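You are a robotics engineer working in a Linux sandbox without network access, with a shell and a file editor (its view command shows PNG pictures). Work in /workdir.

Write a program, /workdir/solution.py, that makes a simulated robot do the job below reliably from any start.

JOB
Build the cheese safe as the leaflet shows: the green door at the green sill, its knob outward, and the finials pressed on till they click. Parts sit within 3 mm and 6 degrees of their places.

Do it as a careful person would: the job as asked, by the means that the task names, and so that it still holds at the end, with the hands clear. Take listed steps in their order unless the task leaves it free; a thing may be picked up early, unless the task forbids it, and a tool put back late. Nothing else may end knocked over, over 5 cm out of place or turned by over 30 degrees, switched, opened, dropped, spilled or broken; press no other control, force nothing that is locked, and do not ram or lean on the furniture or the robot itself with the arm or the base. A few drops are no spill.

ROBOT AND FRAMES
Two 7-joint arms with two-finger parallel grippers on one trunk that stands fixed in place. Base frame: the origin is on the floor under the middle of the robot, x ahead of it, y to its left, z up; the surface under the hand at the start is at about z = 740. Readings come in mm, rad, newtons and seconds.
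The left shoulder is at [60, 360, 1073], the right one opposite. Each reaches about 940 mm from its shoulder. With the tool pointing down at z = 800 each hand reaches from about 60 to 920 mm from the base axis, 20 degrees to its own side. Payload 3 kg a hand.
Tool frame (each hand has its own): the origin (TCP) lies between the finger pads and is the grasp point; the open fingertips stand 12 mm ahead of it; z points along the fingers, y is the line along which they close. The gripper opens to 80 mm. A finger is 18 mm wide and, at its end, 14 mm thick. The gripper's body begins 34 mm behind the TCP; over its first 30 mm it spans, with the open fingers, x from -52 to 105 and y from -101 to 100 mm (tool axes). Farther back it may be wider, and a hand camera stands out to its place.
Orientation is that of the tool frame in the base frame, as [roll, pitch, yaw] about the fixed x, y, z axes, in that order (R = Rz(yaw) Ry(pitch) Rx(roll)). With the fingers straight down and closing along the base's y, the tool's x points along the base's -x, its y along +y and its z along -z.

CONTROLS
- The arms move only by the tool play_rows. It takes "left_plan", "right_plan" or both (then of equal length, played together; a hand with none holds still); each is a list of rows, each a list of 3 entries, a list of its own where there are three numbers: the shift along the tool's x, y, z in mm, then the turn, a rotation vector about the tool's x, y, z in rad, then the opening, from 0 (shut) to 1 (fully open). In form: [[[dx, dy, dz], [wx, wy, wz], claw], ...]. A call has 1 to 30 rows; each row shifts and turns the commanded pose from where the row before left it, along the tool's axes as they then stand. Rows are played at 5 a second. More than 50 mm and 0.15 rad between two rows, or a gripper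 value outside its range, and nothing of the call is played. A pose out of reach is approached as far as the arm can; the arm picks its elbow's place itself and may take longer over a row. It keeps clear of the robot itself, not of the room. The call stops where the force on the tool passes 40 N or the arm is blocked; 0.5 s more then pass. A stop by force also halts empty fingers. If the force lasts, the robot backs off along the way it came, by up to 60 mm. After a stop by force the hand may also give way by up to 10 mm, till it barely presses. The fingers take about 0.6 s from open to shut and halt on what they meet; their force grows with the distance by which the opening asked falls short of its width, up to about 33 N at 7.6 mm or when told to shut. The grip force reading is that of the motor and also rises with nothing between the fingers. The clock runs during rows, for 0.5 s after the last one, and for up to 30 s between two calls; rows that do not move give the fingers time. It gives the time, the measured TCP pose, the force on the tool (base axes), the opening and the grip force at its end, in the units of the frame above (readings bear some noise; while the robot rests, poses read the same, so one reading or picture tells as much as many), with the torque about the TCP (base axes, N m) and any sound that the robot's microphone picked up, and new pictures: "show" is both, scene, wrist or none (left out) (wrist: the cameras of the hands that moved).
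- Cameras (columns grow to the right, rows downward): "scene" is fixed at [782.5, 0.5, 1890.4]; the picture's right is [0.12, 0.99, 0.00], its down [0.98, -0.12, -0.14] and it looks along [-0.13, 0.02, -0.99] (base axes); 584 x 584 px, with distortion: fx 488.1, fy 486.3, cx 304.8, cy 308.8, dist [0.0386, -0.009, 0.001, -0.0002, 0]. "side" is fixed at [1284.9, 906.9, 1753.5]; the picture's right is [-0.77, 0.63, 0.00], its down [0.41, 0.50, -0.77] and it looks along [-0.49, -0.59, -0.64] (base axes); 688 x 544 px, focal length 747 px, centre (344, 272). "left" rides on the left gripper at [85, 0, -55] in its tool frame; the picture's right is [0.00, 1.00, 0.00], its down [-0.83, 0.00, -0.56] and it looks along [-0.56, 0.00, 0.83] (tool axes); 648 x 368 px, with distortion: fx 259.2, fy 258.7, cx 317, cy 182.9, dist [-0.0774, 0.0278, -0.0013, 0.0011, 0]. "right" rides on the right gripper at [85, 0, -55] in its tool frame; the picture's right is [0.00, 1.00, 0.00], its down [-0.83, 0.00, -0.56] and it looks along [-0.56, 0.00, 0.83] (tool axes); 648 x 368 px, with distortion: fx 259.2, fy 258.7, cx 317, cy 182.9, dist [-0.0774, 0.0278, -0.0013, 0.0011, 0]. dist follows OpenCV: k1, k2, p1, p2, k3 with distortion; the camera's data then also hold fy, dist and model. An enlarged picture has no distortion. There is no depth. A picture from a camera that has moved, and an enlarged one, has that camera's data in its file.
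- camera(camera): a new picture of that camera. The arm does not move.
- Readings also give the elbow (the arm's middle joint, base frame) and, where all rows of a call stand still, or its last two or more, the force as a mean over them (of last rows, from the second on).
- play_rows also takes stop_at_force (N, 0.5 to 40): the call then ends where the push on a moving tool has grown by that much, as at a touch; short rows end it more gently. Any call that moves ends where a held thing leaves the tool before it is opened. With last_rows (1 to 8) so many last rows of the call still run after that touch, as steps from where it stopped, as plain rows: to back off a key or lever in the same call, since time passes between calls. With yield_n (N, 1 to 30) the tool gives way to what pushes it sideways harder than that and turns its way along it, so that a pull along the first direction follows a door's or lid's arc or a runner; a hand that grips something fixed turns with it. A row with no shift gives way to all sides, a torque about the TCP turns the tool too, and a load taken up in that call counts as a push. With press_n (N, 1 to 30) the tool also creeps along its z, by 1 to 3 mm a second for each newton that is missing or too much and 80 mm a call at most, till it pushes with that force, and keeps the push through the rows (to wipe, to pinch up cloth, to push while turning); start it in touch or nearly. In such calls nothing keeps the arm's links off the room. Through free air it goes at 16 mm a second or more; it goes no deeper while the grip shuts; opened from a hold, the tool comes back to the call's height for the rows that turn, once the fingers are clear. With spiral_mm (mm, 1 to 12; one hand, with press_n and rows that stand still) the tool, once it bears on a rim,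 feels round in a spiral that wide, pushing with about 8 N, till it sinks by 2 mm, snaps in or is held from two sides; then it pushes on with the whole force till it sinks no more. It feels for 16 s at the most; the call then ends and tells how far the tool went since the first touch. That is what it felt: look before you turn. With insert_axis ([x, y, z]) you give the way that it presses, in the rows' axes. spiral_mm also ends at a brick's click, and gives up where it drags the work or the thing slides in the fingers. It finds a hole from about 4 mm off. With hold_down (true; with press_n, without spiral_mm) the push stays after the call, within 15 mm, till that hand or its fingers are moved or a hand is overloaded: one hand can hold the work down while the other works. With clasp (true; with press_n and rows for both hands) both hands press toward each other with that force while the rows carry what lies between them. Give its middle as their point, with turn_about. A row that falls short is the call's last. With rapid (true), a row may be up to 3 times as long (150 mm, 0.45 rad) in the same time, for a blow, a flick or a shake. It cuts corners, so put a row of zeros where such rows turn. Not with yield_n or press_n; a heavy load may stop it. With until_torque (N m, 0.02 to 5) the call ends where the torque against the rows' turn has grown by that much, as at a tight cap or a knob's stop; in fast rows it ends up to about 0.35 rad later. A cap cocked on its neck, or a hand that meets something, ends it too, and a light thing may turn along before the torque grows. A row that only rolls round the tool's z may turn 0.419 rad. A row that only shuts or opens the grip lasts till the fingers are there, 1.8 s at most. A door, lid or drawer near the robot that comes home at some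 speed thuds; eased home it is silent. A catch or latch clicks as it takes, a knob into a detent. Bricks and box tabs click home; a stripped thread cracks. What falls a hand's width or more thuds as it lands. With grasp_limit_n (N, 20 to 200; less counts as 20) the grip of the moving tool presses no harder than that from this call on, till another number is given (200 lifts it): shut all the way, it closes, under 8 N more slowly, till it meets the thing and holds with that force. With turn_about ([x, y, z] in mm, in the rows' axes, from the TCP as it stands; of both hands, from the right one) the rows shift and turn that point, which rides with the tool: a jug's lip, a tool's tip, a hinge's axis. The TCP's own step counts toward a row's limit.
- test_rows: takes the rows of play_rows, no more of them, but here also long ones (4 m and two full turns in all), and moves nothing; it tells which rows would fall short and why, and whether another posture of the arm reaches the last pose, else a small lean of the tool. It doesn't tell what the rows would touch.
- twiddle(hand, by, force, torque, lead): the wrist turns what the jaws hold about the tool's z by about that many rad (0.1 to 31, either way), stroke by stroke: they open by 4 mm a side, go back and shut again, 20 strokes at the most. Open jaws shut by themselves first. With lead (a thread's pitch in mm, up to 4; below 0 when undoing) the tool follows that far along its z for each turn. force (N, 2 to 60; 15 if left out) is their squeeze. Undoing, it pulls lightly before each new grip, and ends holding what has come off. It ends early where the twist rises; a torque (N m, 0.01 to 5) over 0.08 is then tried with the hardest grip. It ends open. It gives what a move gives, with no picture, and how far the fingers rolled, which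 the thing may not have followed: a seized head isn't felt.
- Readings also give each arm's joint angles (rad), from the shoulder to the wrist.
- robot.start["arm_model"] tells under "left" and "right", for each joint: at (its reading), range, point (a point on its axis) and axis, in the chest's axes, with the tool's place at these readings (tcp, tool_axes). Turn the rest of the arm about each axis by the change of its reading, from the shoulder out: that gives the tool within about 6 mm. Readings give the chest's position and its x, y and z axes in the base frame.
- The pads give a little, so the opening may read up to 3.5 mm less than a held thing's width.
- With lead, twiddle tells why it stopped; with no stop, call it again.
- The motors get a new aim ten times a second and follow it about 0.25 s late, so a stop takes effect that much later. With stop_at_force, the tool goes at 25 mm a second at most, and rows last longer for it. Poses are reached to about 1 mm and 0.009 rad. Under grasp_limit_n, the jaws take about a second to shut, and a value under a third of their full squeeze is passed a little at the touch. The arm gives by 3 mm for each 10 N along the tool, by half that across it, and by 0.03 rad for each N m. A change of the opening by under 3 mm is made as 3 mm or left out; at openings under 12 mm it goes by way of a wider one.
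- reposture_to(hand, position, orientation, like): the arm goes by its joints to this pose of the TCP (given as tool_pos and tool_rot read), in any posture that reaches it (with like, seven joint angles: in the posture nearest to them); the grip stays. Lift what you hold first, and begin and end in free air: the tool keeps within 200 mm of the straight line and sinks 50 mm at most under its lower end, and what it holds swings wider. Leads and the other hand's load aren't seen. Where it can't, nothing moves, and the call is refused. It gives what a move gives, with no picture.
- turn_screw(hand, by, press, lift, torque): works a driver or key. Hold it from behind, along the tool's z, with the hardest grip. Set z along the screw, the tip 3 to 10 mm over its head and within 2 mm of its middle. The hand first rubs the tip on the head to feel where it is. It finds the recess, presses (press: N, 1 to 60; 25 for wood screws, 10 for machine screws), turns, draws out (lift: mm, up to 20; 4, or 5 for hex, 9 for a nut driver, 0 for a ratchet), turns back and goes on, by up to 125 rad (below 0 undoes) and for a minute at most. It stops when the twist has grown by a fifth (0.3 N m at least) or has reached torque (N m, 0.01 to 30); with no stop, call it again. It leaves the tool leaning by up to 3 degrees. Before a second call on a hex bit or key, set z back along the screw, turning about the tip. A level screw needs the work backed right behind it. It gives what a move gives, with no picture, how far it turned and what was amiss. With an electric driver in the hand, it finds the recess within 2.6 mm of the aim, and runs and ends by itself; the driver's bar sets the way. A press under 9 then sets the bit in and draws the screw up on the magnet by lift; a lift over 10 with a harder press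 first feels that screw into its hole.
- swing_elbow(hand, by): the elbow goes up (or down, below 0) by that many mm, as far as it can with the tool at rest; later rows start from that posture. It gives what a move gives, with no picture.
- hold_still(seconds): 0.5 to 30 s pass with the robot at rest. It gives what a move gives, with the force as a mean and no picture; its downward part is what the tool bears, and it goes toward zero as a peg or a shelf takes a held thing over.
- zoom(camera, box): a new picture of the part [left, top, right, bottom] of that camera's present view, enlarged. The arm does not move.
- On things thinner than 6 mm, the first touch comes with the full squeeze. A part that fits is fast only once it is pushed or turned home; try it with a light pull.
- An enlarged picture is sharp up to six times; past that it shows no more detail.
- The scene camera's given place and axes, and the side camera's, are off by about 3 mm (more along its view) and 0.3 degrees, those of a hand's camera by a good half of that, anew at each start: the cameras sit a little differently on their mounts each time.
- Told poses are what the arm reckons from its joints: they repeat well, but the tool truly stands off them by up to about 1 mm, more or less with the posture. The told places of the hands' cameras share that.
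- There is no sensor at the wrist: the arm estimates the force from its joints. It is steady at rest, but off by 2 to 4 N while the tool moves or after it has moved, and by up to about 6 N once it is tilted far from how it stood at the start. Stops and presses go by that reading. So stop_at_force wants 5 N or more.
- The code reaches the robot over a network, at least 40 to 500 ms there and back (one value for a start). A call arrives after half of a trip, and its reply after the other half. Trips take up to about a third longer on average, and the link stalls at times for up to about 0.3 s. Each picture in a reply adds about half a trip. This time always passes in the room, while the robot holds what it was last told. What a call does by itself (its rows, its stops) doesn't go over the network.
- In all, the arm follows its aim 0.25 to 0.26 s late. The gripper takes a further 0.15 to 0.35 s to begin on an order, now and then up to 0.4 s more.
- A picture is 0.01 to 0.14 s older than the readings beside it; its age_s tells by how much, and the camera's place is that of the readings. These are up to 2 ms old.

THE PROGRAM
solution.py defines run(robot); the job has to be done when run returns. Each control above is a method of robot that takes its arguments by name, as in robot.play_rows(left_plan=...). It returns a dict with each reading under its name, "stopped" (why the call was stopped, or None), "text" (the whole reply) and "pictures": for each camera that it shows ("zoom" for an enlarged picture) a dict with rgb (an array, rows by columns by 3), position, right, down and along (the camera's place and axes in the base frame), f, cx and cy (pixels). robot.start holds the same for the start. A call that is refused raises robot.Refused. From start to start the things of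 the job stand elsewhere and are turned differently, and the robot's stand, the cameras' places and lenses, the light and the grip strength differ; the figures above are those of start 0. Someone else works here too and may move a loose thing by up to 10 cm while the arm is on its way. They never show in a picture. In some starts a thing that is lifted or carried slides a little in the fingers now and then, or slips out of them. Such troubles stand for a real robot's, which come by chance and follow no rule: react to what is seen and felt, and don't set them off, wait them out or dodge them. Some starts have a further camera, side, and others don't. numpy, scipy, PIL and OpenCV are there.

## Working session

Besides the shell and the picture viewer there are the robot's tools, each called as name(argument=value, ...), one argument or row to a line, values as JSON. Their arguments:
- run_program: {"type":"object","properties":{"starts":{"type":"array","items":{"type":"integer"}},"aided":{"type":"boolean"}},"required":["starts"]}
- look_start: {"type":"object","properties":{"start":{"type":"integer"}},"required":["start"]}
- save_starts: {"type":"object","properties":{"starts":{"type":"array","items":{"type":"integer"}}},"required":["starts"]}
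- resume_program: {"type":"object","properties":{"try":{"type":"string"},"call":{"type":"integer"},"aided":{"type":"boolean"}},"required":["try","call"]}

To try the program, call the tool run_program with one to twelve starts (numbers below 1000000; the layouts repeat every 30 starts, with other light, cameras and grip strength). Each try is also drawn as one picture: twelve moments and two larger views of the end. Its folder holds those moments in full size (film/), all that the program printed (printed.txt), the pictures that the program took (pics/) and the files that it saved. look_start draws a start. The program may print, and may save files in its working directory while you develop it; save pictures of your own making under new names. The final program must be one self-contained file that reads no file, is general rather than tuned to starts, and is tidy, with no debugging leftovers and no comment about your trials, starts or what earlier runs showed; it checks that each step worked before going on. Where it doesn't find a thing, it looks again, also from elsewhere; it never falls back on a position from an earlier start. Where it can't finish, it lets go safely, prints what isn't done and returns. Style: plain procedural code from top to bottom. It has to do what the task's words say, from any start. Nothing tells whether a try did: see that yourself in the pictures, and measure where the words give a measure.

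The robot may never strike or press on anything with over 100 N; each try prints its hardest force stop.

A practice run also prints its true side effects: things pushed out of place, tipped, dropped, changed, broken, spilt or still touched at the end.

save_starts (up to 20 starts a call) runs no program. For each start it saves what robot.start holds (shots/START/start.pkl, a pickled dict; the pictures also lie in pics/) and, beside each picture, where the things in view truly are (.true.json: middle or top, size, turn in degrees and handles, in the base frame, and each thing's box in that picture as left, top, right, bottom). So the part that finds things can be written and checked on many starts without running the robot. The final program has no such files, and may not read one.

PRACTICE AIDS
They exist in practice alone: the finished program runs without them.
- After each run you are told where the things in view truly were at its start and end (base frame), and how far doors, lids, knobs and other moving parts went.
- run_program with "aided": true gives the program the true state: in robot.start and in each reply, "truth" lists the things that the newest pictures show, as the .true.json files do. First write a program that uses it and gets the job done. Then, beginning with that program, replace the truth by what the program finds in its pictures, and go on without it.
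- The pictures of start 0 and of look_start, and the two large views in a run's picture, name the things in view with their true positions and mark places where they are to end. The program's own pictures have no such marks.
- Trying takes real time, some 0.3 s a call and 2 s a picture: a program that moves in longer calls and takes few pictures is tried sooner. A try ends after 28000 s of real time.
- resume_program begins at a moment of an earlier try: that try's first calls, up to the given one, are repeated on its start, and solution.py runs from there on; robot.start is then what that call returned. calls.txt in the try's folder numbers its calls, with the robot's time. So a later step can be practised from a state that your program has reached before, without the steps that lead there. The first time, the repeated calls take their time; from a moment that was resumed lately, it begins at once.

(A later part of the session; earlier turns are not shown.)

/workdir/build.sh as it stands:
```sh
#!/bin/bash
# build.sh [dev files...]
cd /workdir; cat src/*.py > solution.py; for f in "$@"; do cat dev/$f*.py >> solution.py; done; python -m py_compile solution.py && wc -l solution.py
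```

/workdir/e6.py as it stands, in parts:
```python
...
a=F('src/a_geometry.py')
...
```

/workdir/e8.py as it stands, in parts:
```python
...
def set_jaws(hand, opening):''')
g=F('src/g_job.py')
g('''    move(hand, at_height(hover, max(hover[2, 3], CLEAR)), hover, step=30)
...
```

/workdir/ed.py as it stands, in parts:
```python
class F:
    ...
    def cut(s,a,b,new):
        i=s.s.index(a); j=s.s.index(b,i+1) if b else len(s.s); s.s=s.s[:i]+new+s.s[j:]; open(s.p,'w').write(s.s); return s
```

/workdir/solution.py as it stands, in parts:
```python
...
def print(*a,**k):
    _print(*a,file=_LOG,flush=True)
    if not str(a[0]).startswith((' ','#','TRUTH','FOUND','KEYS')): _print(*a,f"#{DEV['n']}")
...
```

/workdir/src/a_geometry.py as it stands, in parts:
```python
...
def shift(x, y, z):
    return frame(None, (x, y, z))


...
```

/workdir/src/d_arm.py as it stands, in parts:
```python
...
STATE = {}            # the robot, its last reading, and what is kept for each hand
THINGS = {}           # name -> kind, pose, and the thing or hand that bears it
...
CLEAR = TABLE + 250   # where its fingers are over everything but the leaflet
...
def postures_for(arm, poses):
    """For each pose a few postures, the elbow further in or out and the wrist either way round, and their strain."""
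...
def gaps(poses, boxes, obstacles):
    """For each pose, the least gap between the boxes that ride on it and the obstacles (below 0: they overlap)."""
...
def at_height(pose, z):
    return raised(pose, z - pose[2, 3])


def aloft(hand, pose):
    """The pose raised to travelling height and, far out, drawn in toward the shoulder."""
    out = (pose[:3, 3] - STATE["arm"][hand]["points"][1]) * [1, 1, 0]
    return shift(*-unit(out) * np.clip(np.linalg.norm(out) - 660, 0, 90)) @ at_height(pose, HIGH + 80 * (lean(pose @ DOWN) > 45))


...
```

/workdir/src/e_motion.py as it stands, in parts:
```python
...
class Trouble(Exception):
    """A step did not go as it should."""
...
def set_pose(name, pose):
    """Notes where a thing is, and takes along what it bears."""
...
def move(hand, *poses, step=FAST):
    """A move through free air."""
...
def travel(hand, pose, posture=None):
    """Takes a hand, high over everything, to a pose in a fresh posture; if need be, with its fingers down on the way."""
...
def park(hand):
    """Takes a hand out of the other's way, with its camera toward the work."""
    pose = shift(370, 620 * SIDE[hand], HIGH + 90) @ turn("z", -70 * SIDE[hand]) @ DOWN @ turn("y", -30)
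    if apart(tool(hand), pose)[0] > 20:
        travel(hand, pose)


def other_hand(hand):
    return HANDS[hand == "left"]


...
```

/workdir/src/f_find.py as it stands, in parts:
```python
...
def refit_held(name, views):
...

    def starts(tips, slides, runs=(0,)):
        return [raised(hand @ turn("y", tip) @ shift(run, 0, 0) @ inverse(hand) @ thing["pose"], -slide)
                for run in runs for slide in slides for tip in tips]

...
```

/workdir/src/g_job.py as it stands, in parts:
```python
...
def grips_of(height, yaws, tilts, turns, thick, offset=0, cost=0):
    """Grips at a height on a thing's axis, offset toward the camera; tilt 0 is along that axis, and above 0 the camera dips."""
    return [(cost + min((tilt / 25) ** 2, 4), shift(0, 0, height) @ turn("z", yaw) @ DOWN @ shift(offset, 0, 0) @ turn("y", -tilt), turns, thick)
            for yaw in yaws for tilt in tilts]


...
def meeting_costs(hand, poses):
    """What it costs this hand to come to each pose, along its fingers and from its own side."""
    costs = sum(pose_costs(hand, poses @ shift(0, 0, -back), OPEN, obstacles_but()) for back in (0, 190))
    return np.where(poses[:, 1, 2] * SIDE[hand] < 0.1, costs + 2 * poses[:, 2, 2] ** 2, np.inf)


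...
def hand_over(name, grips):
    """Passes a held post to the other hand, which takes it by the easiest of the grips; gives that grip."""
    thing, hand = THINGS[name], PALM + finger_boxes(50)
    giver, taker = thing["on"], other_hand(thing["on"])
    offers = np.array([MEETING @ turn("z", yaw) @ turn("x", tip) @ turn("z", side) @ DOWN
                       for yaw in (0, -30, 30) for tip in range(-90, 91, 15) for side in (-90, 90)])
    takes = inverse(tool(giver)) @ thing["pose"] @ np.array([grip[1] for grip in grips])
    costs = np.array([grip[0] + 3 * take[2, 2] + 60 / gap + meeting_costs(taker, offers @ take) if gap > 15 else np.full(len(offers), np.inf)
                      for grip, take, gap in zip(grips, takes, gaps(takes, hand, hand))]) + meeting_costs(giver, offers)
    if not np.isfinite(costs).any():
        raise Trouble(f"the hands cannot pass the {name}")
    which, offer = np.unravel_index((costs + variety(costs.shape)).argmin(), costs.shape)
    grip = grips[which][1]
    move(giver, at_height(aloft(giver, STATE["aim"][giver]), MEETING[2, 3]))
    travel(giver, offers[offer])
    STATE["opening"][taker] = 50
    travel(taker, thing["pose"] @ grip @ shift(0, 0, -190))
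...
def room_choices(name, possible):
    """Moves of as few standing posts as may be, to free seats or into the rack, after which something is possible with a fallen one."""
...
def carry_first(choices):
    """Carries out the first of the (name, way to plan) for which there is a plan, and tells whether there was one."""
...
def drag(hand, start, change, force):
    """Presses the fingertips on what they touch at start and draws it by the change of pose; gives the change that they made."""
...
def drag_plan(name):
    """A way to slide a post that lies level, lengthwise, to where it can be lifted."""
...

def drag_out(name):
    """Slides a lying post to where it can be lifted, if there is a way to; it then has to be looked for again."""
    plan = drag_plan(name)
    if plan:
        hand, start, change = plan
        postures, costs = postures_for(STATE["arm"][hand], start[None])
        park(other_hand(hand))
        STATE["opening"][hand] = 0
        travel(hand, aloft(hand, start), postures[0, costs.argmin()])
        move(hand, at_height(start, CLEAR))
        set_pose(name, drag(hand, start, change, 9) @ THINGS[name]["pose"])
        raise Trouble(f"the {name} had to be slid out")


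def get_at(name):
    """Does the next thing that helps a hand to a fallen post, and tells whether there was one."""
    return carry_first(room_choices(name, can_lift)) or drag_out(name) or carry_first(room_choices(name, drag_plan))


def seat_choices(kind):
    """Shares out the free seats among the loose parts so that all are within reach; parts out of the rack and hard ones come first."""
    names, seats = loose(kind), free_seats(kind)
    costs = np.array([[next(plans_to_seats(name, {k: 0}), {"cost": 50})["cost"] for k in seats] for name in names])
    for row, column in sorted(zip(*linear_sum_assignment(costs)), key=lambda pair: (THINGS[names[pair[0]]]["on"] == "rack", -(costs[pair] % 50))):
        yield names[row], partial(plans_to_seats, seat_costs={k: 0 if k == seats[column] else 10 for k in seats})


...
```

View /workdir/runs/043_start6/film.png

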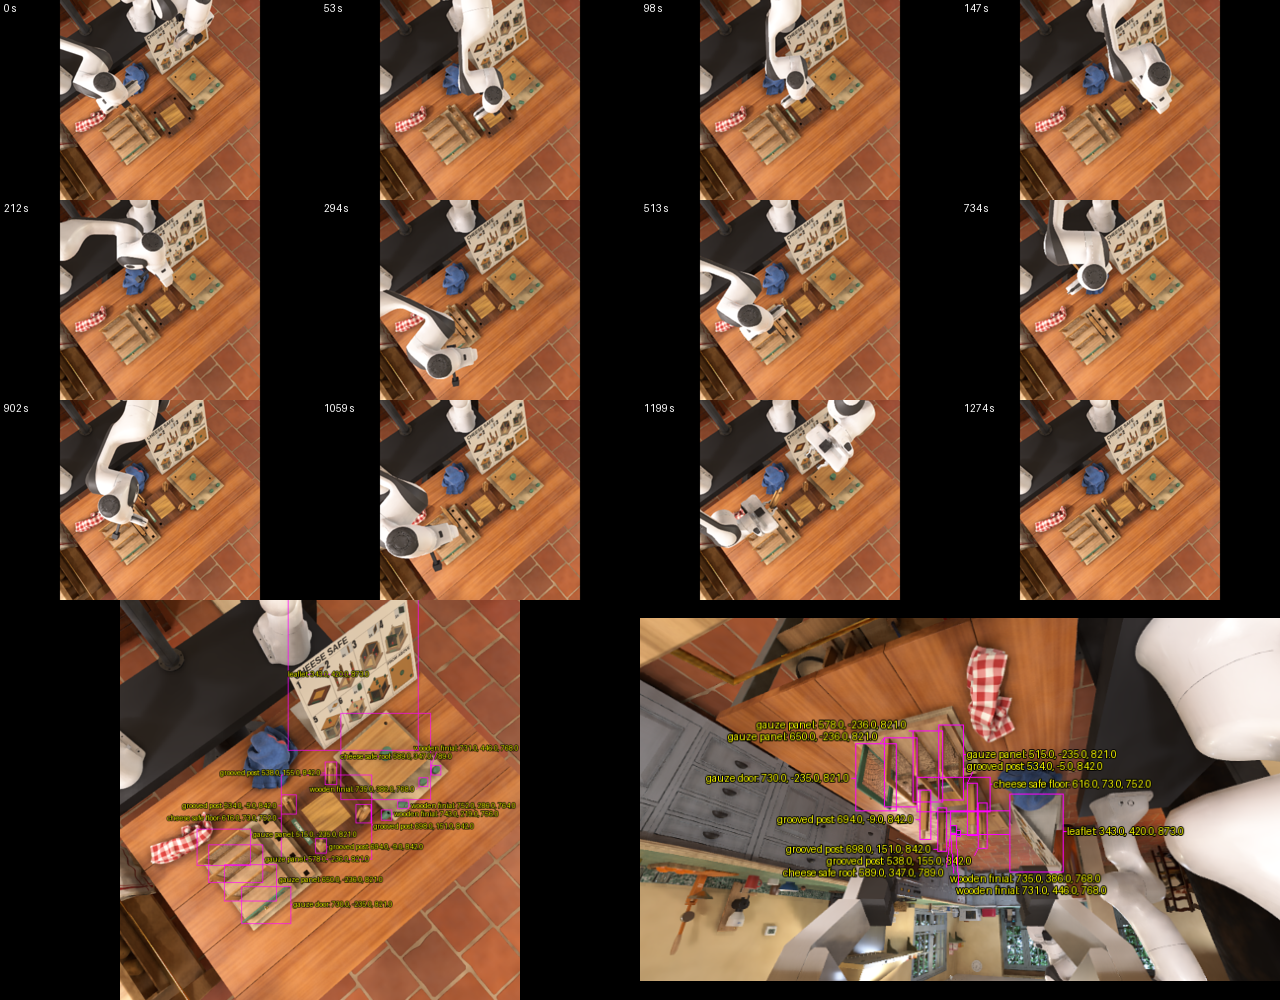

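```bash
cd /workdir; cp -r src src_v12; cat src/b_vision.py src/c_search.py
```

```text
# ---------------------------------------------------------------- pictures

def as_view(picture, correction=(0, 0, 0)):
    """A picture with its camera's pose; correction moves the camera along its own axes."""
    axes = np.column_stack([picture["right"], picture["down"], picture["along"]])
    rgb = np.asarray(picture["rgb"])
    return {"pose": frame(Rotation.from_matrix(axes).as_matrix(), picture["position"]) @ shift(*correction),
            "f": np.array([picture["f"], picture.get("fy", picture["f"])]), "c": np.array([picture["cx"], picture["cy"]]),
            "dist": picture.get("dist"), "size": np.array(rgb.shape[1::-1]),
            "rgb": cv2.GaussianBlur(rgb.astype(np.float32), (0, 0), 0.6)}


def project(view, points):
    """Pixels of points in the base frame; those behind the camera land far outside."""
    local = (np.asarray(points, float) - view["pose"][:3, 3]) @ view["pose"][:3, :3]
    depth = np.maximum(local[..., 2], 1.0)
    x, y = local[..., 0] / depth, local[..., 1] / depth
    if view["dist"] is not None:
        k1, k2, p1, p2, k3 = view["dist"]
        r2 = np.minimum(x * x + y * y, 3.0)
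        gain = 1 + r2 * (k1 + r2 * (k2 + r2 * k3))
        x, y = x * gain + 2 * p1 * x * y + p2 * (r2 + 2 * x * x), y * gain + p1 * (r2 + 2 * y * y) + 2 * p2 * x * y
    pixels = np.stack([x, y], -1) * view["f"] + view["c"]
    return np.where(local[..., 2:] > 1.0, np.clip(pixels, -1e4, 1e4), -1e4)


def sight_line(view, pixel):
    flat = (np.asarray(pixel, float) - view["c"]) / view["f"]
    if view["dist"] is not None:
        flat = cv2.undistortPoints(flat.reshape(1, 1, 2), np.eye(3), np.array(view["dist"], float)).ravel()
    return unit(view["pose"][:3, :3] @ [flat[0], flat[1], 1.0])


def inside(view, pixels, border=2):
    return np.all((pixels > border) & (pixels < view["size"] - border), -1)


def sample(image, pixels):
    """Image values at an (n, m, 2) array of pixel places."""
    grid = (pixels - 0.5).astype(np.float32)
    return cv2.remap(image, grid[..., 0], grid[..., 1], cv2.INTER_LINEAR, borderMode=cv2.BORDER_REPLICATE)


def green(rgb):
    """How green each colour is, from 0 to 1."""
    return np.clip(10 * (rgb[..., 1] - np.maximum(rgb[..., 0], rgb[..., 2])) / (rgb[..., 1] + 12), 0, 1)


def cool(rgb):
    """How far each colour is from that of wood, from 0 to 1."""
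    return np.clip(7 * ((rgb[..., 1] + 4) / (rgb[..., 0] + 6) - 0.76), 0, 1)


def white(rgb):
    return np.clip(5 * (rgb.min(-1) / (rgb.max(-1) + 20) - 0.5), 0, 1)


def hidden(eye, points, boxes):
    """Which points lie behind or inside one of the boxes, seen from eye."""
    if not len(boxes) or not len(points):
        return np.zeros(len(points), bool)
    poses, halves = np.array([b[0] for b in boxes]), np.array([b[1] for b in boxes]) - 0.15
    start = np.einsum("bji,bj->bi", poses[:, :3, :3], eye - poses[:, :3, 3])[:, None]
    way = (points - eye) @ poses[:, :3, :3]
    way[np.abs(way) < 1e-9] = 1e-9
    a, b = (-halves[:, None] - start) / way, (halves[:, None] - start) / way
    enter, leave = np.minimum(a, b).max(-1), np.maximum(a, b).min(-1)
    return ((enter < leave) & (enter < 1) & (leave > 0)).any(0)


def behind_turned(eye, points, at, profile):
    """Which points are hidden by a turned solid; all in the solid's own frame."""
    steps = np.concatenate([np.arange(0.5, 6, 0.75), np.arange(6, 60, 2.0)])
    way = points[:, None] + unit(eye - points)[:, None] * steps[:, None] - at
    radius = np.interp(way[..., 2], profile[:, 1], profile[:, 0], left=0, right=0)
    return (np.hypot(way[..., 0], way[..., 1]) < radius - 0.12).any(1)


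def turned_edges(eye, at, profile):
    """The rims of a turned solid and the lines where it turns away from the eye."""
    edges = [e for radius, z in profile for e in circle(at[0], at[1], at[2] + z, radius)]
    eye = eye - at
    for (r0, z0), (r1, z1) in zip(profile, profile[1:]):
        cosine = (r0 + (r1 - r0) * (eye[2] - z0) / (z1 - z0)) / max(np.hypot(eye[0], eye[1]), 1e-6)
        if abs(cosine) < 1:
            for side in (-1, 1):
                a = np.arctan2(eye[1], eye[0]) + side * np.arccos(cosine)
                edges.append(at + np.array([[r * np.cos(a), r * np.sin(a), z] for r, z in ((r0, z0), (r1, z1))]))
    return edges


def edge_points(view, model, pose, others, most):
    """Points on the model's edges that this view can see, and the edges' directions there."""
    eye = view["pose"][:3, 3]
    own_eye = carry(inverse(pose), eye)
    edges = list(model["edges"]) + [e for at, profile in model["turned"] for e in turned_edges(own_eye, at, profile)]
    edges = np.array(edges)
    ends = carry(pose, edges)
    depth = np.maximum((ends - eye) @ view["pose"][:3, 2], 20.0)
    across = np.linalg.norm(np.cross(ends[:, 1] - ends[:, 0], unit(ends.mean(1) - eye)), axis=1)
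    length = across * view["f"][0] / depth.mean(1)
    count = np.clip(np.ceil(length / 5), 1, 150).astype(int)
    which = np.repeat(np.arange(len(edges)), count)
    part = np.concatenate([(np.arange(n) + 0.5) / n for n in count])[:, None]
    own = edges[which, 0] * (1 - part) + edges[which, 1] * part
    points = carry(pose, own)
    keep = np.flatnonzero(inside(view, project(view, points), 4) & (length[which] > 0.8))
    keep = keep[~hidden(eye, points[keep], placed(pose, model["boxes"]) + list(others) + view.get("hiders", []))]
    for at, profile in model["turned"]:
        keep = keep[~behind_turned(own_eye, own[keep], at, profile)]
    if len(keep) > most:
        keep = keep[np.linspace(0, len(keep) - 1, most).astype(int)]
    return points[keep], unit(ends[which[keep], 1] - ends[which[keep], 0])


def edges_near(view, pixels, normals, reach, most=8):
    """Across each point: how far off the strongest edges of the picture lie (px), and how marked they are (0 to 1)."""
    offsets = np.arange(-reach - 2, reach + 2.1, 0.5 if reach < 16 else 1.0)
    step = offsets[1] - offsets[0]
    line = pixels[:, None] + normals[:, None] * offsets[:, None]
    tangents = normals[:, None, ::-1] * [-1, 1]
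    colours = np.mean([sample(view["rgb"], line + tangents * k) for k in (-3, -1.5, 0, 1.5, 3)], 0)
    span = int(round(1 / step))
    slope = np.zeros(colours.shape[:2])
    slope[:, span:-span] = (np.linalg.norm(colours[:, 2 * span:] - colours[:, :-2 * span], axis=-1)
                            / (np.linalg.norm(colours[:, span:-span], axis=-1) + 50))
    left, mid, right = slope[:, :-2], slope[:, 1:-1], slope[:, 2:]
    peaks = np.where((mid > left) & (mid >= right) & (left > 0) & (right > 0) & inside(view, line[:, 1:-1], 1), mid, 0)
    best = np.argsort(-peaks, 1)[:, :most]
    left, mid, right, height = (np.take_along_axis(a, best, 1) for a in (left, mid, right, peaks))
    where = offsets[1:-1][best] + step * np.clip(0.5 * (left - right) / (left - 2 * mid + right - 1e-9), -0.5, 0.5)
    return where, height ** 2 / (height ** 2 + 0.04 ** 2)


def nudged(pose, axes, change):
    """The pose shifted by change[:3] and turned by change[3:] (rad), along and about the given axes."""
    return axes @ frame(Rotation.from_rotvec(change[3:]).as_matrix(), change[:3]) @ inverse(axes) @ pose


def edge_evidence(views, model, pose, axes, spread, others, most=450):
    """For each visible edge point: its motion across the edge per unit of spread, the picture's edges
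    near it, and their strength. Distances count in units of what a good fit may miss by."""
    moves, found, strengths = [], [], []
    for view in views:
        points, ways = edge_points(view, model, pose, others, most)
        if not len(points):
            continue
        pixels = project(view, points)
        normals = unit(project(view, points + 0.1 * ways) - pixels)[:, ::-1] * [-1, 1]
        motions = [np.tile(a, (len(points), 1)) for a in axes[:3, :3].T]
        motions += [np.cross(a, points - axes[:3, 3]) for a in axes[:3, :3].T]
        move = np.column_stack([((project(view, points + 1e-3 * m) - pixels) * normals).sum(1) * 1e3 for m in motions]) * spread
        depth = (points - view["pose"][:3, 3]) @ view["pose"][:3, 2]
        slack = np.hypot(0.45, 0.13 * view["f"][0] / depth)[:, None]
        reach = np.clip(np.percentile(np.linalg.norm(move, axis=1), 90) * 1.2 + 3 * slack.mean(), 3, 160)
        where, strength = edges_near(view, pixels, normals, int(reach))
        moves.append(move / slack)
        found.append(where / slack)
        strengths.append(strength)
    if not moves:
        return np.zeros((0, 6)), np.zeros((0, 8)), np.zeros((0, 8))
    return np.vstack(moves), np.vstack(found), np.vstack(strengths)


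def settle(moves, found, strengths, guesses, widths, middle):
    """Lets each guess slide to the nearest agreement of model and picture; gives the guesses and, for a shift
    along each axis, the share of the edges that would tell of it and that the pictures bear out."""
    weight = 40.0 / len(moves)
    for width in widths:
        miss = found[None] - (guesses @ moves.T)[..., None]
        pull = strengths * np.exp(-0.5 * (miss / width) ** 2)
        nearest = pull.argmax(-1)[..., None]
        miss, pull = np.take_along_axis(miss, nearest, -1)[..., 0], np.take_along_axis(pull, nearest, -1)[..., 0]
        stiff = np.einsum("gn,ni,nj->gij", pull * weight / width ** 2, moves, moves) + 2 * np.eye(6)
        force = (pull * weight / width ** 2 * miss) @ moves + 2 * (middle - guesses)
        guesses = guesses + np.linalg.solve(stiff, force[..., None])[..., 0]
    return guesses, pull @ (np.abs(moves[:, :3]) / np.abs(moves[:, :3]).sum(0))


def fit(views, model, pose, spread, axes=None, others=()):
    """The pose near the given one at which the model's edges lie on the pictures' edges, and how well they do (0 to 1).
    spread: how far it may be off along (mm) and about (degrees) the axes; others: boxes that may hide it."""
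    axes = pose if axes is None else axes
    spread = np.array(spread, float) * [1, 1, 1, DEG, DEG, DEG] + 1e-6
    moves, found, strengths = edge_evidence(views, model, pose, axes, spread, others)
    if len(moves) < 12:
        return pose, 0.0
    trials = np.vstack([np.zeros(6), qmc.Sobol(6, seed=1).random_base2(12) * 2 - 1])
    sizes = np.sqrt((moves ** 2).mean(0))
    width = 1.5
    while np.prod(np.maximum(sizes / width, 1)) > len(trials) / 4:
        width *= 1.15
    few = np.linspace(0, len(moves) - 1, min(len(moves), 250)).astype(int)
    grid = np.arange(-200, 201) * width / 4
    table = (strengths[few, :, None] * np.exp(-0.5 * ((found[few, :, None] - grid) / width) ** 2)).max(1)
    cells = np.clip(np.rint(trials @ moves[few].T * 4 / width).astype(int) + 200, 0, 400)
    best = np.argsort(-table[np.arange(len(few)), cells].mean(1))[:40]
    widths = np.concatenate([np.geomspace(width, 1.2, 8), [1.2, 1.2]])
    guesses, support = settle(moves[few], found[few], strengths[few], np.vstack([trials[best], trials[:1]]), widths, 0)
    change = guesses[np.argmax((support.mean(1) + support.min(1)) / 2 - 0.01 * (guesses ** 2).sum(1))]
    for widths in ((2.5, 2, 1.5, 1.2), (1.5, 1.2, 1.2)):
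        now = nudged(pose, axes, change * spread)
        moves, found, strengths = edge_evidence(views, model, now, nudged(axes, axes, change * spread), spread * 0.1, others)
        if len(moves) < 12:
            return now, 0.0
        step, support = settle(moves * 10, found, strengths, np.zeros((1, 6)), widths, -change)
        change = change + step[0]
    return nudged(pose, axes, change * spread), float(support.min())


def best_fit(views, model, starts, spread, axes=None, others=()):
    """The best of the fits from several poses; the first has a small lead. Given axes ride along with the thing."""
    fits = [fit(views, model, start, spread, None if axes is None else start @ inverse(starts[0]) @ axes, others) for start in starts]
    return fits[np.argmax([support + 0.03 * (k == 0) for k, (_, support) in enumerate(fits)])]


# ---------------------------------------------------------------- searching the table

CELL = 3.0
GRID = np.stack(np.meshgrid(np.arange(150, 1080, CELL), np.arange(-690, 690, CELL), indexing="ij"), -1)
VOXEL = 4.0
RIM = 80              # cells of padding round the maps


def from_above(view, z):
    """The picture laid out on the level plane at z, and where it covers that plane."""
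    pixels = project(view, np.dstack([GRID, np.full(GRID.shape[:2], z)]))
    return sample(view["rgb"], pixels), inside(view, pixels, 3)


def edge_maps(views, z):
    """For twelve directions: how well the views show an edge that runs that way, in the plane at z."""
    maps = np.zeros((12,) + GRID.shape[:2], np.float32)
    for view in views:
        rgb, seen = from_above(view, z)
        scale = (np.linalg.norm(rgb, axis=-1, keepdims=True) + 50) * 4
        gx, gy = (cv2.Sobel(rgb, cv2.CV_32F, dx, dy) / scale for dx, dy in ((0, 1), (1, 0)))
        xx, xy, yy = (gx * gx).sum(-1), (gx * gy).sum(-1), (gy * gy).sum(-1)
        for k in range(12):
            across = ((yy - xx) * np.cos(k * 30 * DEG) - 2 * xy * np.sin(k * 30 * DEG)) / (xx + yy + 0.07 ** 2)
            across = (np.maximum(across, 0) ** 2 * seen).astype(np.float32)
            maps[k] += across - cv2.blur(across, (11, 11))
    return maps / len(views)


def colour_map(views, z, colour):
    return np.mean([colour(rgb) * seen for rgb, seen in (from_above(view, z) for view in views)], 0).astype(np.float32)


def peaks_of(score, count, spacing):
    score, cells = score.copy(), []
    for _ in range(count):
        cells.append(np.unravel_index(score.argmax(), score.shape))
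        score[np.linalg.norm(GRID - GRID[cells[-1]], axis=-1) < spacing] = -np.inf
    return cells


def search(views, model, rest, yaws, marks=(), colour=green, near=None):
    """A few poses at which a thing may be that rests like rest, turned by one of the yaws; the likeliest first.
    marks are points on it that have the colour; near is a point and a radius."""
    edges = carry(rest, model["edges"])
    edges = edges[np.abs(edges[:, 0, 2] - edges[:, 1, 2]) < 1]
    ways = edges[:, 1] - edges[:, 0]
    lengths = np.linalg.norm(ways, axis=1)
    places = np.linspace(0, lengths.sum(), 600, endpoint=False)
    which = np.searchsorted(np.cumsum(lengths), places, side="right")
    points = edges[which, 1] - unit(ways[which]) * (np.cumsum(lengths)[which] - places)[:, None]
    shown = np.flatnonzero(~hidden(9000 * UP, points + 2 * UP, [(pose, half + 1) for pose, half in placed(rest, model["boxes"])]))
    shown = shown[np.linspace(0, len(shown) - 1, 110).astype(int)]
    points, angles = points[shown], np.arctan2(ways[which[shown], 1], ways[which[shown], 0]) / DEG
    marks = carry(rest, np.reshape(marks, (-1, 3)))
    edge_planes = {z: np.pad(edge_maps(views, z), ((0, 0), (RIM, RIM), (RIM, RIM))) for z in set(np.rint(points[:, 2] / 2) * 2)}
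    mark_planes = {z: np.pad(colour_map(views, z, colour), RIM) for z in set(marks[:, 2])}
    rows, columns = GRID.shape[:2]
    best, best_yaw = np.full((rows, columns), -np.inf), np.zeros((rows, columns))
    for yaw in yaws:
        layers = [edge_planes[np.rint(p[2] / 2) * 2][int(np.rint((a + yaw) / 15)) % 12] for p, a in zip(points, angles)]
        layers += [mark_planes[p[2]] for p in marks]
        cells = np.rint(carry(turn("z", yaw), np.vstack([points, marks]))[:, :2] / CELL).astype(int) + RIM
        sums = np.zeros((2, rows, columns), np.float32)
        for k, (layer, (i, j)) in enumerate(zip(layers, cells)):
            sums[int(k >= len(points))] += layer[i:i + rows, j:j + columns]
        score = sums[0] / len(points) * (0.3 + sums[1] / len(marks) if len(marks) else 1)
        best_yaw[score > best] = yaw
        best = np.maximum(best, score)
    if near:
        best[np.linalg.norm(GRID - near[0][:2], axis=-1) > near[1]] = -np.inf
    return [shift(*GRID[cell], 0) @ turn("z", best_yaw[cell]) @ rest for cell in peaks_of(best, 4, 20)]


def colour_at(views, points, colour=green, boxes=()):
    """The mean of a colour measure at the points, over all views that see them."""
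    values = [[]]
    for view in views:
        pixels = project(view, points)
        seen = inside(view, pixels) & ~hidden(view["pose"][:3, 3], points, list(boxes) + view.get("hiders", []))
        values.append(colour(sample(view["rgb"], pixels[None]))[0, seen])
    values = np.concatenate(values)
    return values.mean() if len(values) else 0.0


def green_spot(views, z, boxes, greens, near=None):
    """How clear the best finial-sized green spot in the plane at z is, and its middle.
    boxes may hide it; greens, the boxes of known green things, may also show behind it."""
    points = np.dstack([GRID, np.full(GRID.shape[:2], z)])
    values, seen = zip(*((green(rgb) * seen, seen) for rgb, seen in (from_above(view, z) for view in views)))
    cells = np.nonzero(cv2.dilate(np.max(values, 0), np.ones((3, 3))) > 0.3)
    for view, sees in zip(views, seen):
        eye = view["pose"][:3, 3]
        behind = eye + (points[cells] - eye) * (eye[2] - TABLE) / (eye[2] - z)
        sees[cells] &= ~hidden(eye, points[cells], boxes + view["hiders"]) & ~hidden(eye, behind, greens)
    value = np.sum(values, 0, where=seen) / np.maximum(np.sum(seen, 0), 1.8)
    score = cv2.GaussianBlur(value, (0, 0), 2) - cv2.GaussianBlur(value, (0, 0), 8)
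    if near:
        score[np.linalg.norm(GRID - near[0][:2], axis=-1) > near[1]] = 0
    return score.max(), points[np.unravel_index(score.argmax(), score.shape)]


def green_patch(view, point):
    """The green patch of the picture that lies nearest to the point, as a mask, or None. Patches that touch are parted where they are narrow."""
    mask = cv2.morphologyEx((green(cv2.GaussianBlur(view["rgb"], (0, 0), 1.2)) > 0.3).astype(np.uint8), cv2.MORPH_CLOSE, np.ones((7, 7)))
    scale = view["f"][0] / np.linalg.norm(point - view["pose"][:3, 3])
    _, wholes = cv2.connectedComponents(mask)
    narrow = (distance_transform_edt(binary_fill_holes(mask)) < 7.5 * scale).astype(np.uint8)
    _, parts = cv2.distanceTransformWithLabels(narrow, cv2.DIST_L2, 5)
    labels = np.where(np.isin(wholes, wholes[narrow == 0]), -parts, wholes) * mask
    patches = [labels == k for k, area in zip(*np.unique(labels, return_counts=True)) if k and 200 < area / scale ** 2 < 2200]
    return min(patches, key=lambda patch: np.linalg.norm(np.argwhere(patch).mean(0)[::-1] - project(view, point)), default=None)


def finial_overlap(view, mask, pose):
    """How well a finial at this pose would cover the mask, from 0 to 1."""
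    rims = project(view, carry(pose, FINIAL_RIMS)) / 4
    drawn = np.zeros(mask.shape, np.uint8)
    for k in range(len(rims) - 1):
        cv2.fillConvexPoly(drawn, cv2.convexHull((rims[k:k + 2].reshape(-1, 2) * 16 - 8).astype(np.int32)), 1, shift=4)
    return (drawn & mask).sum() / max((drawn | mask).sum(), 1)


def finial_in(views, point):
    """The pose of the finial that the views show near the point, however it lies, or None.
    The cameras are shifted so that their lines of sight to it meet."""
    masks = [green_patch(view, point) for view in views]
    if any(mask is None for mask in masks):
        return None
    lines = [sight_line(view, np.argwhere(mask).mean(0)[::-1] + 0.5) for view, mask in zip(views, masks)]
    across = [np.eye(3) - np.outer(line, line) for line in lines]
    middle = np.linalg.solve(sum(across) + 1e-3 * np.eye(3), sum(a @ view["pose"][:3, 3] for a, view in zip(across, views)) + 1e-3 * point)
    views = [dict(view, pose=shift(*(a @ (middle - view["pose"][:3, 3]))) @ view["pose"]) for a, view in zip(across, views)]
    masks = [mask[2::4, 2::4].astype(np.uint8) for mask in masks]
    poses = [along((turn("z", yaw) @ turn("y", tip))[:3, 2], middle) @ shift(*-FINIAL_MIDDLE)
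             for tip in range(0, 181, 15) for yaw in range(0, 360, 15 if 0 < tip < 180 else 360)]
    poses.sort(key=lambda pose: -sum(finial_overlap(view, mask, pose) for view, mask in zip(views, masks)))
    poses = poses[:2] + [pose for pose in poses[2:] if abs(pose[2, 2]) < 0.1 or pose[2, 2] > 0.99][:2]
    flipped = [pose @ shift(*FINIAL_MIDDLE) @ turn("x", 180) @ shift(*-FINIAL_MIDDLE) for pose in poses]
    fits = [fit(views, FINIAL, pose, (3, 3, 3, 12, 12, 0), pose @ shift(*FINIAL_MIDDLE)) for pose in poses + flipped]
    pose, support = max(fits, key=lambda found: found[1])
    return pose if support > 0.3 else None


def agreement(views, model, pose, others=()):
    """The number of the model's edge points that the views bear out, less a toll on each one."""
    _, found, strengths = edge_evidence(views, model, pose, pose, np.full(6, 1e-6), others, most=5000)
    return ((strengths * np.exp(-0.5 * (found / 1.5) ** 2)).max(1) - 0.35).sum()


def surface_seen(views):
    """For each pixel of the first view the point that it shows, found by matching it with views from close by; else NaN."""
    first, eye = views[0], views[0]["pose"][:3, 3]
    pixels = np.dstack(np.meshgrid(*(np.arange(n) + 0.5 for n in first["size"])))
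    rays = np.dstack([(pixels - first["c"]) / first["f"], np.ones(pixels.shape[:2])]) @ first["pose"][:3, :3].T
    rays /= np.maximum(-rays[..., 2:], 0.05)
    details = [np.log(view["rgb"] + 12) - cv2.GaussianBlur(np.log(view["rgb"] + 12), (0, 0), 4) for view in views]
    heights = np.arange(TABLE - 9, TABLE + 230, 3)
    costs = np.zeros((len(heights),) + pixels.shape[:2], np.float32)
    for cost, z in zip(costs, heights):
        for view, detail in zip(views[1:], details[1:]):
            moved = sample(detail, project(view, eye + rays * (eye[2] - z)))
            miss, total = (cv2.GaussianBlur(a.sum(-1) + 1e-4, (0, 0), 2) for a in ((moved - details[0]) ** 2, moved ** 2 + details[0] ** 2))
            cost += miss / total / (len(views) - 1)
    best = costs.argmin(0)
    rival = np.where(np.abs(np.arange(len(heights))[:, None, None] - best) > 4, costs, 9).min(0)
    return eye + rays * np.where(costs.min(0) < np.minimum(0.35, 0.6 * rival), eye[2] - heights[best], np.nan)[..., None]


def thin_matter(views, surfaces, grid, boxes):
    """How surely each point of the grid lies within a thin thing other than the boxes; below 0 where the views look through it."""
    solid = np.zeros(grid.shape[:3])
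    for view, surface in zip(views, surfaces):
        eye, pixels = view["pose"][:3, 3], project(view, grid)
        columns, rows = np.moveaxis(np.clip(pixels, 0, view["size"] - 1).astype(int), -1, 0)
        behind = np.linalg.norm(grid - eye, axis=-1) - np.linalg.norm(surface - eye, axis=-1)[rows, columns]
        solid += inside(view, pixels) * np.where(behind < 0, -1, (behind < 26) & ~within(surface, boxes, 4)[rows, columns]) / 1.5
    solid[solid > -1] -= 3 * within(grid[solid > -1], boxes)
    solid = np.clip(solid, -1, 1)
    return gaussian_filter(solid, 1.5) - 0.6 * gaussian_filter(solid, 5)


def bars_in(views, surfaces, middle, boxes):
    """Yields poses at the middles of post-sized bars near the middle, z along them; the clearest first."""
    corner, dice = np.array([middle[0] - 300, middle[1] - 300, TABLE - 12]), np.random.default_rng(0)
    grid = corner + VOXEL * np.moveaxis(np.indices((150, 150, 60)), 0, -1)
    matter = thin_matter(views, surfaces, grid, boxes)
    points, steps = grid[matter > 0.55], np.array([*range(-72, 73, 8), -108, -100, 100, 108])[:, None]

    def score(pairs):
        line = pairs.mean(1, keepdims=True) + unit(pairs[:, :1] - pairs[:, 1:]) * steps
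        values = map_coordinates(matter, np.moveaxis(line - corner, -1, 0) / VOXEL, order=1, cval=-0.4)
        return values[:, :-4].mean(1) - 0.3 * np.maximum(values[:, -4:], 0).mean(1)

    while len(points):
        pairs = points[dice.integers(len(points), size=(200000, 2))]
        pairs = pairs[np.abs(np.linalg.norm(pairs[:, 1] - pairs[:, 0], axis=1) - 90) < 45][:8000]
        if not len(pairs):
            return
        for size in np.geomspace(6, 1, 30):
            slides = dice.normal(size=(len(pairs), 1, 1)) * unit(pairs[:, :1] - pairs[:, 1:])
            moved = pairs + size * (slides + dice.normal(size=pairs.shape) / 2)
            pairs = np.where((score(moved) > score(pairs))[:, None, None], moved, pairs)
            pairs = pairs[np.argsort(-score(pairs))[:300]]
        bar = along(pairs[0, 1] - pairs[0, 0], pairs[0].mean(0), UP)
        points = points[~within(points, [(bar, np.array([20, 20, 100]))])]
        yield bar


def fit_post(views, middle, others):
    """The pose of a post whose middle is near the given pose, whichever way round it is, and how many edge points bear it out."""
    shafts = [fit(views, POST_SHAFT, middle @ spin @ inverse(POST_MIDDLE), (6, 6, 0, 4, 4, 17), middle, others)[0] for spin in spins(30)]
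    poses = []
    for shaft in sorted(shafts, key=lambda pose: -agreement(views, POST_SHAFT, pose, others))[:4]:
        for way in (np.eye(4), shift(0, 0, POST_HIGH) @ turn("z", 90) @ turn("x", 180)):
            start = max((shaft @ shift(0, 0, z) @ way for z in range(-36, 37, 2)), key=lambda pose: agreement(views, POST_ENDS, pose, others))
            poses.append(fit(views, POST, start, (3, 3, 3, 2, 2, 6), start @ POST_MIDDLE, others)[0])
    best = max(poses, key=lambda pose: agreement(views, POST, pose, others) + 3 * agreement(views, POST_ENDS, pose, others))
    return best, agreement(views, POST, best, others)
```

```bash
cd /workdir; ./build.sh; cat > unused.py <<'E'
import ast,re,builtins,collections
s=open('solution.py').read(); t=ast.parse(s)
loads=collections.Counter(n.id for n in ast.walk(t) if isinstance(n,ast.Name) and isinstance(n.ctx,ast.Load))
top=[]
for n in t.body:
    if isinstance(n,(ast.FunctionDef,ast.ClassDef)): top.append(n.name)
    elif isinstance(n,ast.Assign): top+=[x.id for tg in n.targets for x in ast.walk(tg) if isinstance(x,ast.Name)]
    elif isinstance(n,(ast.Import,ast.ImportFrom)): top+=[a.asname or a.name for a in n.names]
print('unused top',[n for n in top if not loads[n]]); print('twice',[n for n,c in collections.Counter(top).items() if c>1])
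for f in [n for n in t.body if isinstance(n,ast.FunctionDef)]:
    st={n.id for n in ast.walk(f) if isinstance(n,ast.Name) and isinstance(n.ctx,ast.Store)}|{a.arg for n in ast.walk(f) if isinstance(n,ast.arguments) for a in n.args}|{n.name for n in ast.walk(f) if isinstance(n,(ast.FunctionDef,ast.ExceptHandler)) and n is not f and n.name}
    ld={n.id for n in ast.walk(f) if isinstance(n,ast.Name) and isinstance(n.ctx,ast.Load)}
    if st-ld-{'_'}: print(f.name,'unused',st-ld-{'_'})
    if ld-st-set(top)-set(dir(builtins)): print(f.name,'UNDEFINED',ld-st-set(top)-set(dir(builtins)))
    if st&set(top): print(f.name,'shadows',st&set(top))
print('long',collections.Counter(min(len(l)//10*10,170) for l in s.split('\n') if len(l)>=120))
E
python3 unused.py
```

```text
2229 solution.py
unused top []
twice []
each_of UNDEFINED {'choices'}
edge_evidence shadows {'move'}
surface_seen unused {'cost'}
obstacles_but UNDEFINED {'names'}
play UNDEFINED {'options'}
move UNDEFINED {'step', 'poses'}
named UNDEFINED {'kinds'}
loose UNDEFINED {'kinds'}
missing UNDEFINED {'kinds'}
boxes_but UNDEFINED {'names'}
refit_held shadows {'run'}
hand_over shadows {'take'}
long Counter({120: 77, 130: 30, 140: 19, 150: 4, 160: 2})
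```

```bash
cd /workdir; python3 - <<'E'
from ed import F
b=F('src/b_vision.py')
b('        move = np.column_stack(','        drift = np.column_stack(')('np.linalg.norm(move, axis=1), 90)','np.linalg.norm(drift, axis=1), 90)')('moves.append(move / slack)','moves.append(drift / slack)')
f=F('src/f_find.py')
f('def starts(tips, slides, runs=(0,)):','def starts(tips, slides, offsets=(0,)):')('shift(run, 0, 0)','shift(offset, 0, 0)')('for run in runs for slide','for offset in offsets for slide')
g=F('src/g_job.py')
g('''    costs = np.array([grip[0] + 3 * take[2, 2] + 60 / gap + meeting_costs(taker, offers @ take) if gap > 15 else np.full(len(offers), np.inf)
                      for grip, take, gap in zip(grips, takes, gaps(takes, hand, hand))]) + meeting_costs(giver, offers)''','''    costs = np.array([grip[0] + 3 * pose[2, 2] + 60 / gap + meeting_costs(taker, offers @ pose) if gap > 15 else np.full(len(offers), np.inf)
                      for grip, pose, gap in zip(grips, takes, gaps(takes, hand, hand))]) + meeting_costs(giver, offers)''')
g.cut('def get_at(name):','def seat_choices','''def get_at(name):
    """Does the next thing that helps a hand to a fallen post, and tells whether there was one."""
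    if carry_first(room_choices(name, can_lift)):
        return True
    plan = drag_plan(name)
    if plan:
        drag_out(name, *plan)
        raise Trouble(f"the {name} had to be slid out")
    return carry_first(room_choices(name, drag_plan))


''')
g.cut('def drag_out(name):','def get_at','''def drag_out(name, hand, start, change):
    postures, costs = postures_for(STATE["arm"][hand], start[None])
    park(other_hand(hand))
    STATE["opening"][hand] = 0
    travel(hand, aloft(hand, start), postures[0, costs.argmin()])
    move(hand, at_height(start, CLEAR))
    set_pose(name, drag(hand, start, change, 9) @ THINGS[name]["pose"])


''')
E
./build.sh; python3 unused.py | grep -v UNDEF; awk 'length>=140 {print FILENAME":"FNR": "length}' src/*.py | tr '\n' ' '
```

```text
2230 solution.py
unused top ['run']
twice []
surface_seen unused {'cost'}
long Counter({120: 77, 130: 30, 140: 19, 150: 4, 160: 2})
src/a_geometry.py:189: 145 src/a_geometry.py:203: 145 src/c_search.py:106: 145 src/c_search.py:165: 140 src/c_search.py:218: 142 src/d_arm.py:191: 154 src/d_arm.py:197: 142 src/d_arm.py:221: 140 src/d_arm.py:240: 161 src/d_arm.py:242: 152 src/e_motion.py:119: 148 src/e_motion.py:177: 142 src/f_find.py:18: 144 src/f_find.py:270: 142 src/f_find.py:271: 153 src/g_job.py:7: 145 src/g_job.py:27: 157 src/g_job.py:42: 149 src/g_job.py:122: 161 src/g_job.py:350: 141 src/g_job.py:378: 146 src/g_job.py:500: 146 src/g_job.py:544: 148 src/g_job.py:597: 146 src/g_job.py:667: 149 
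```

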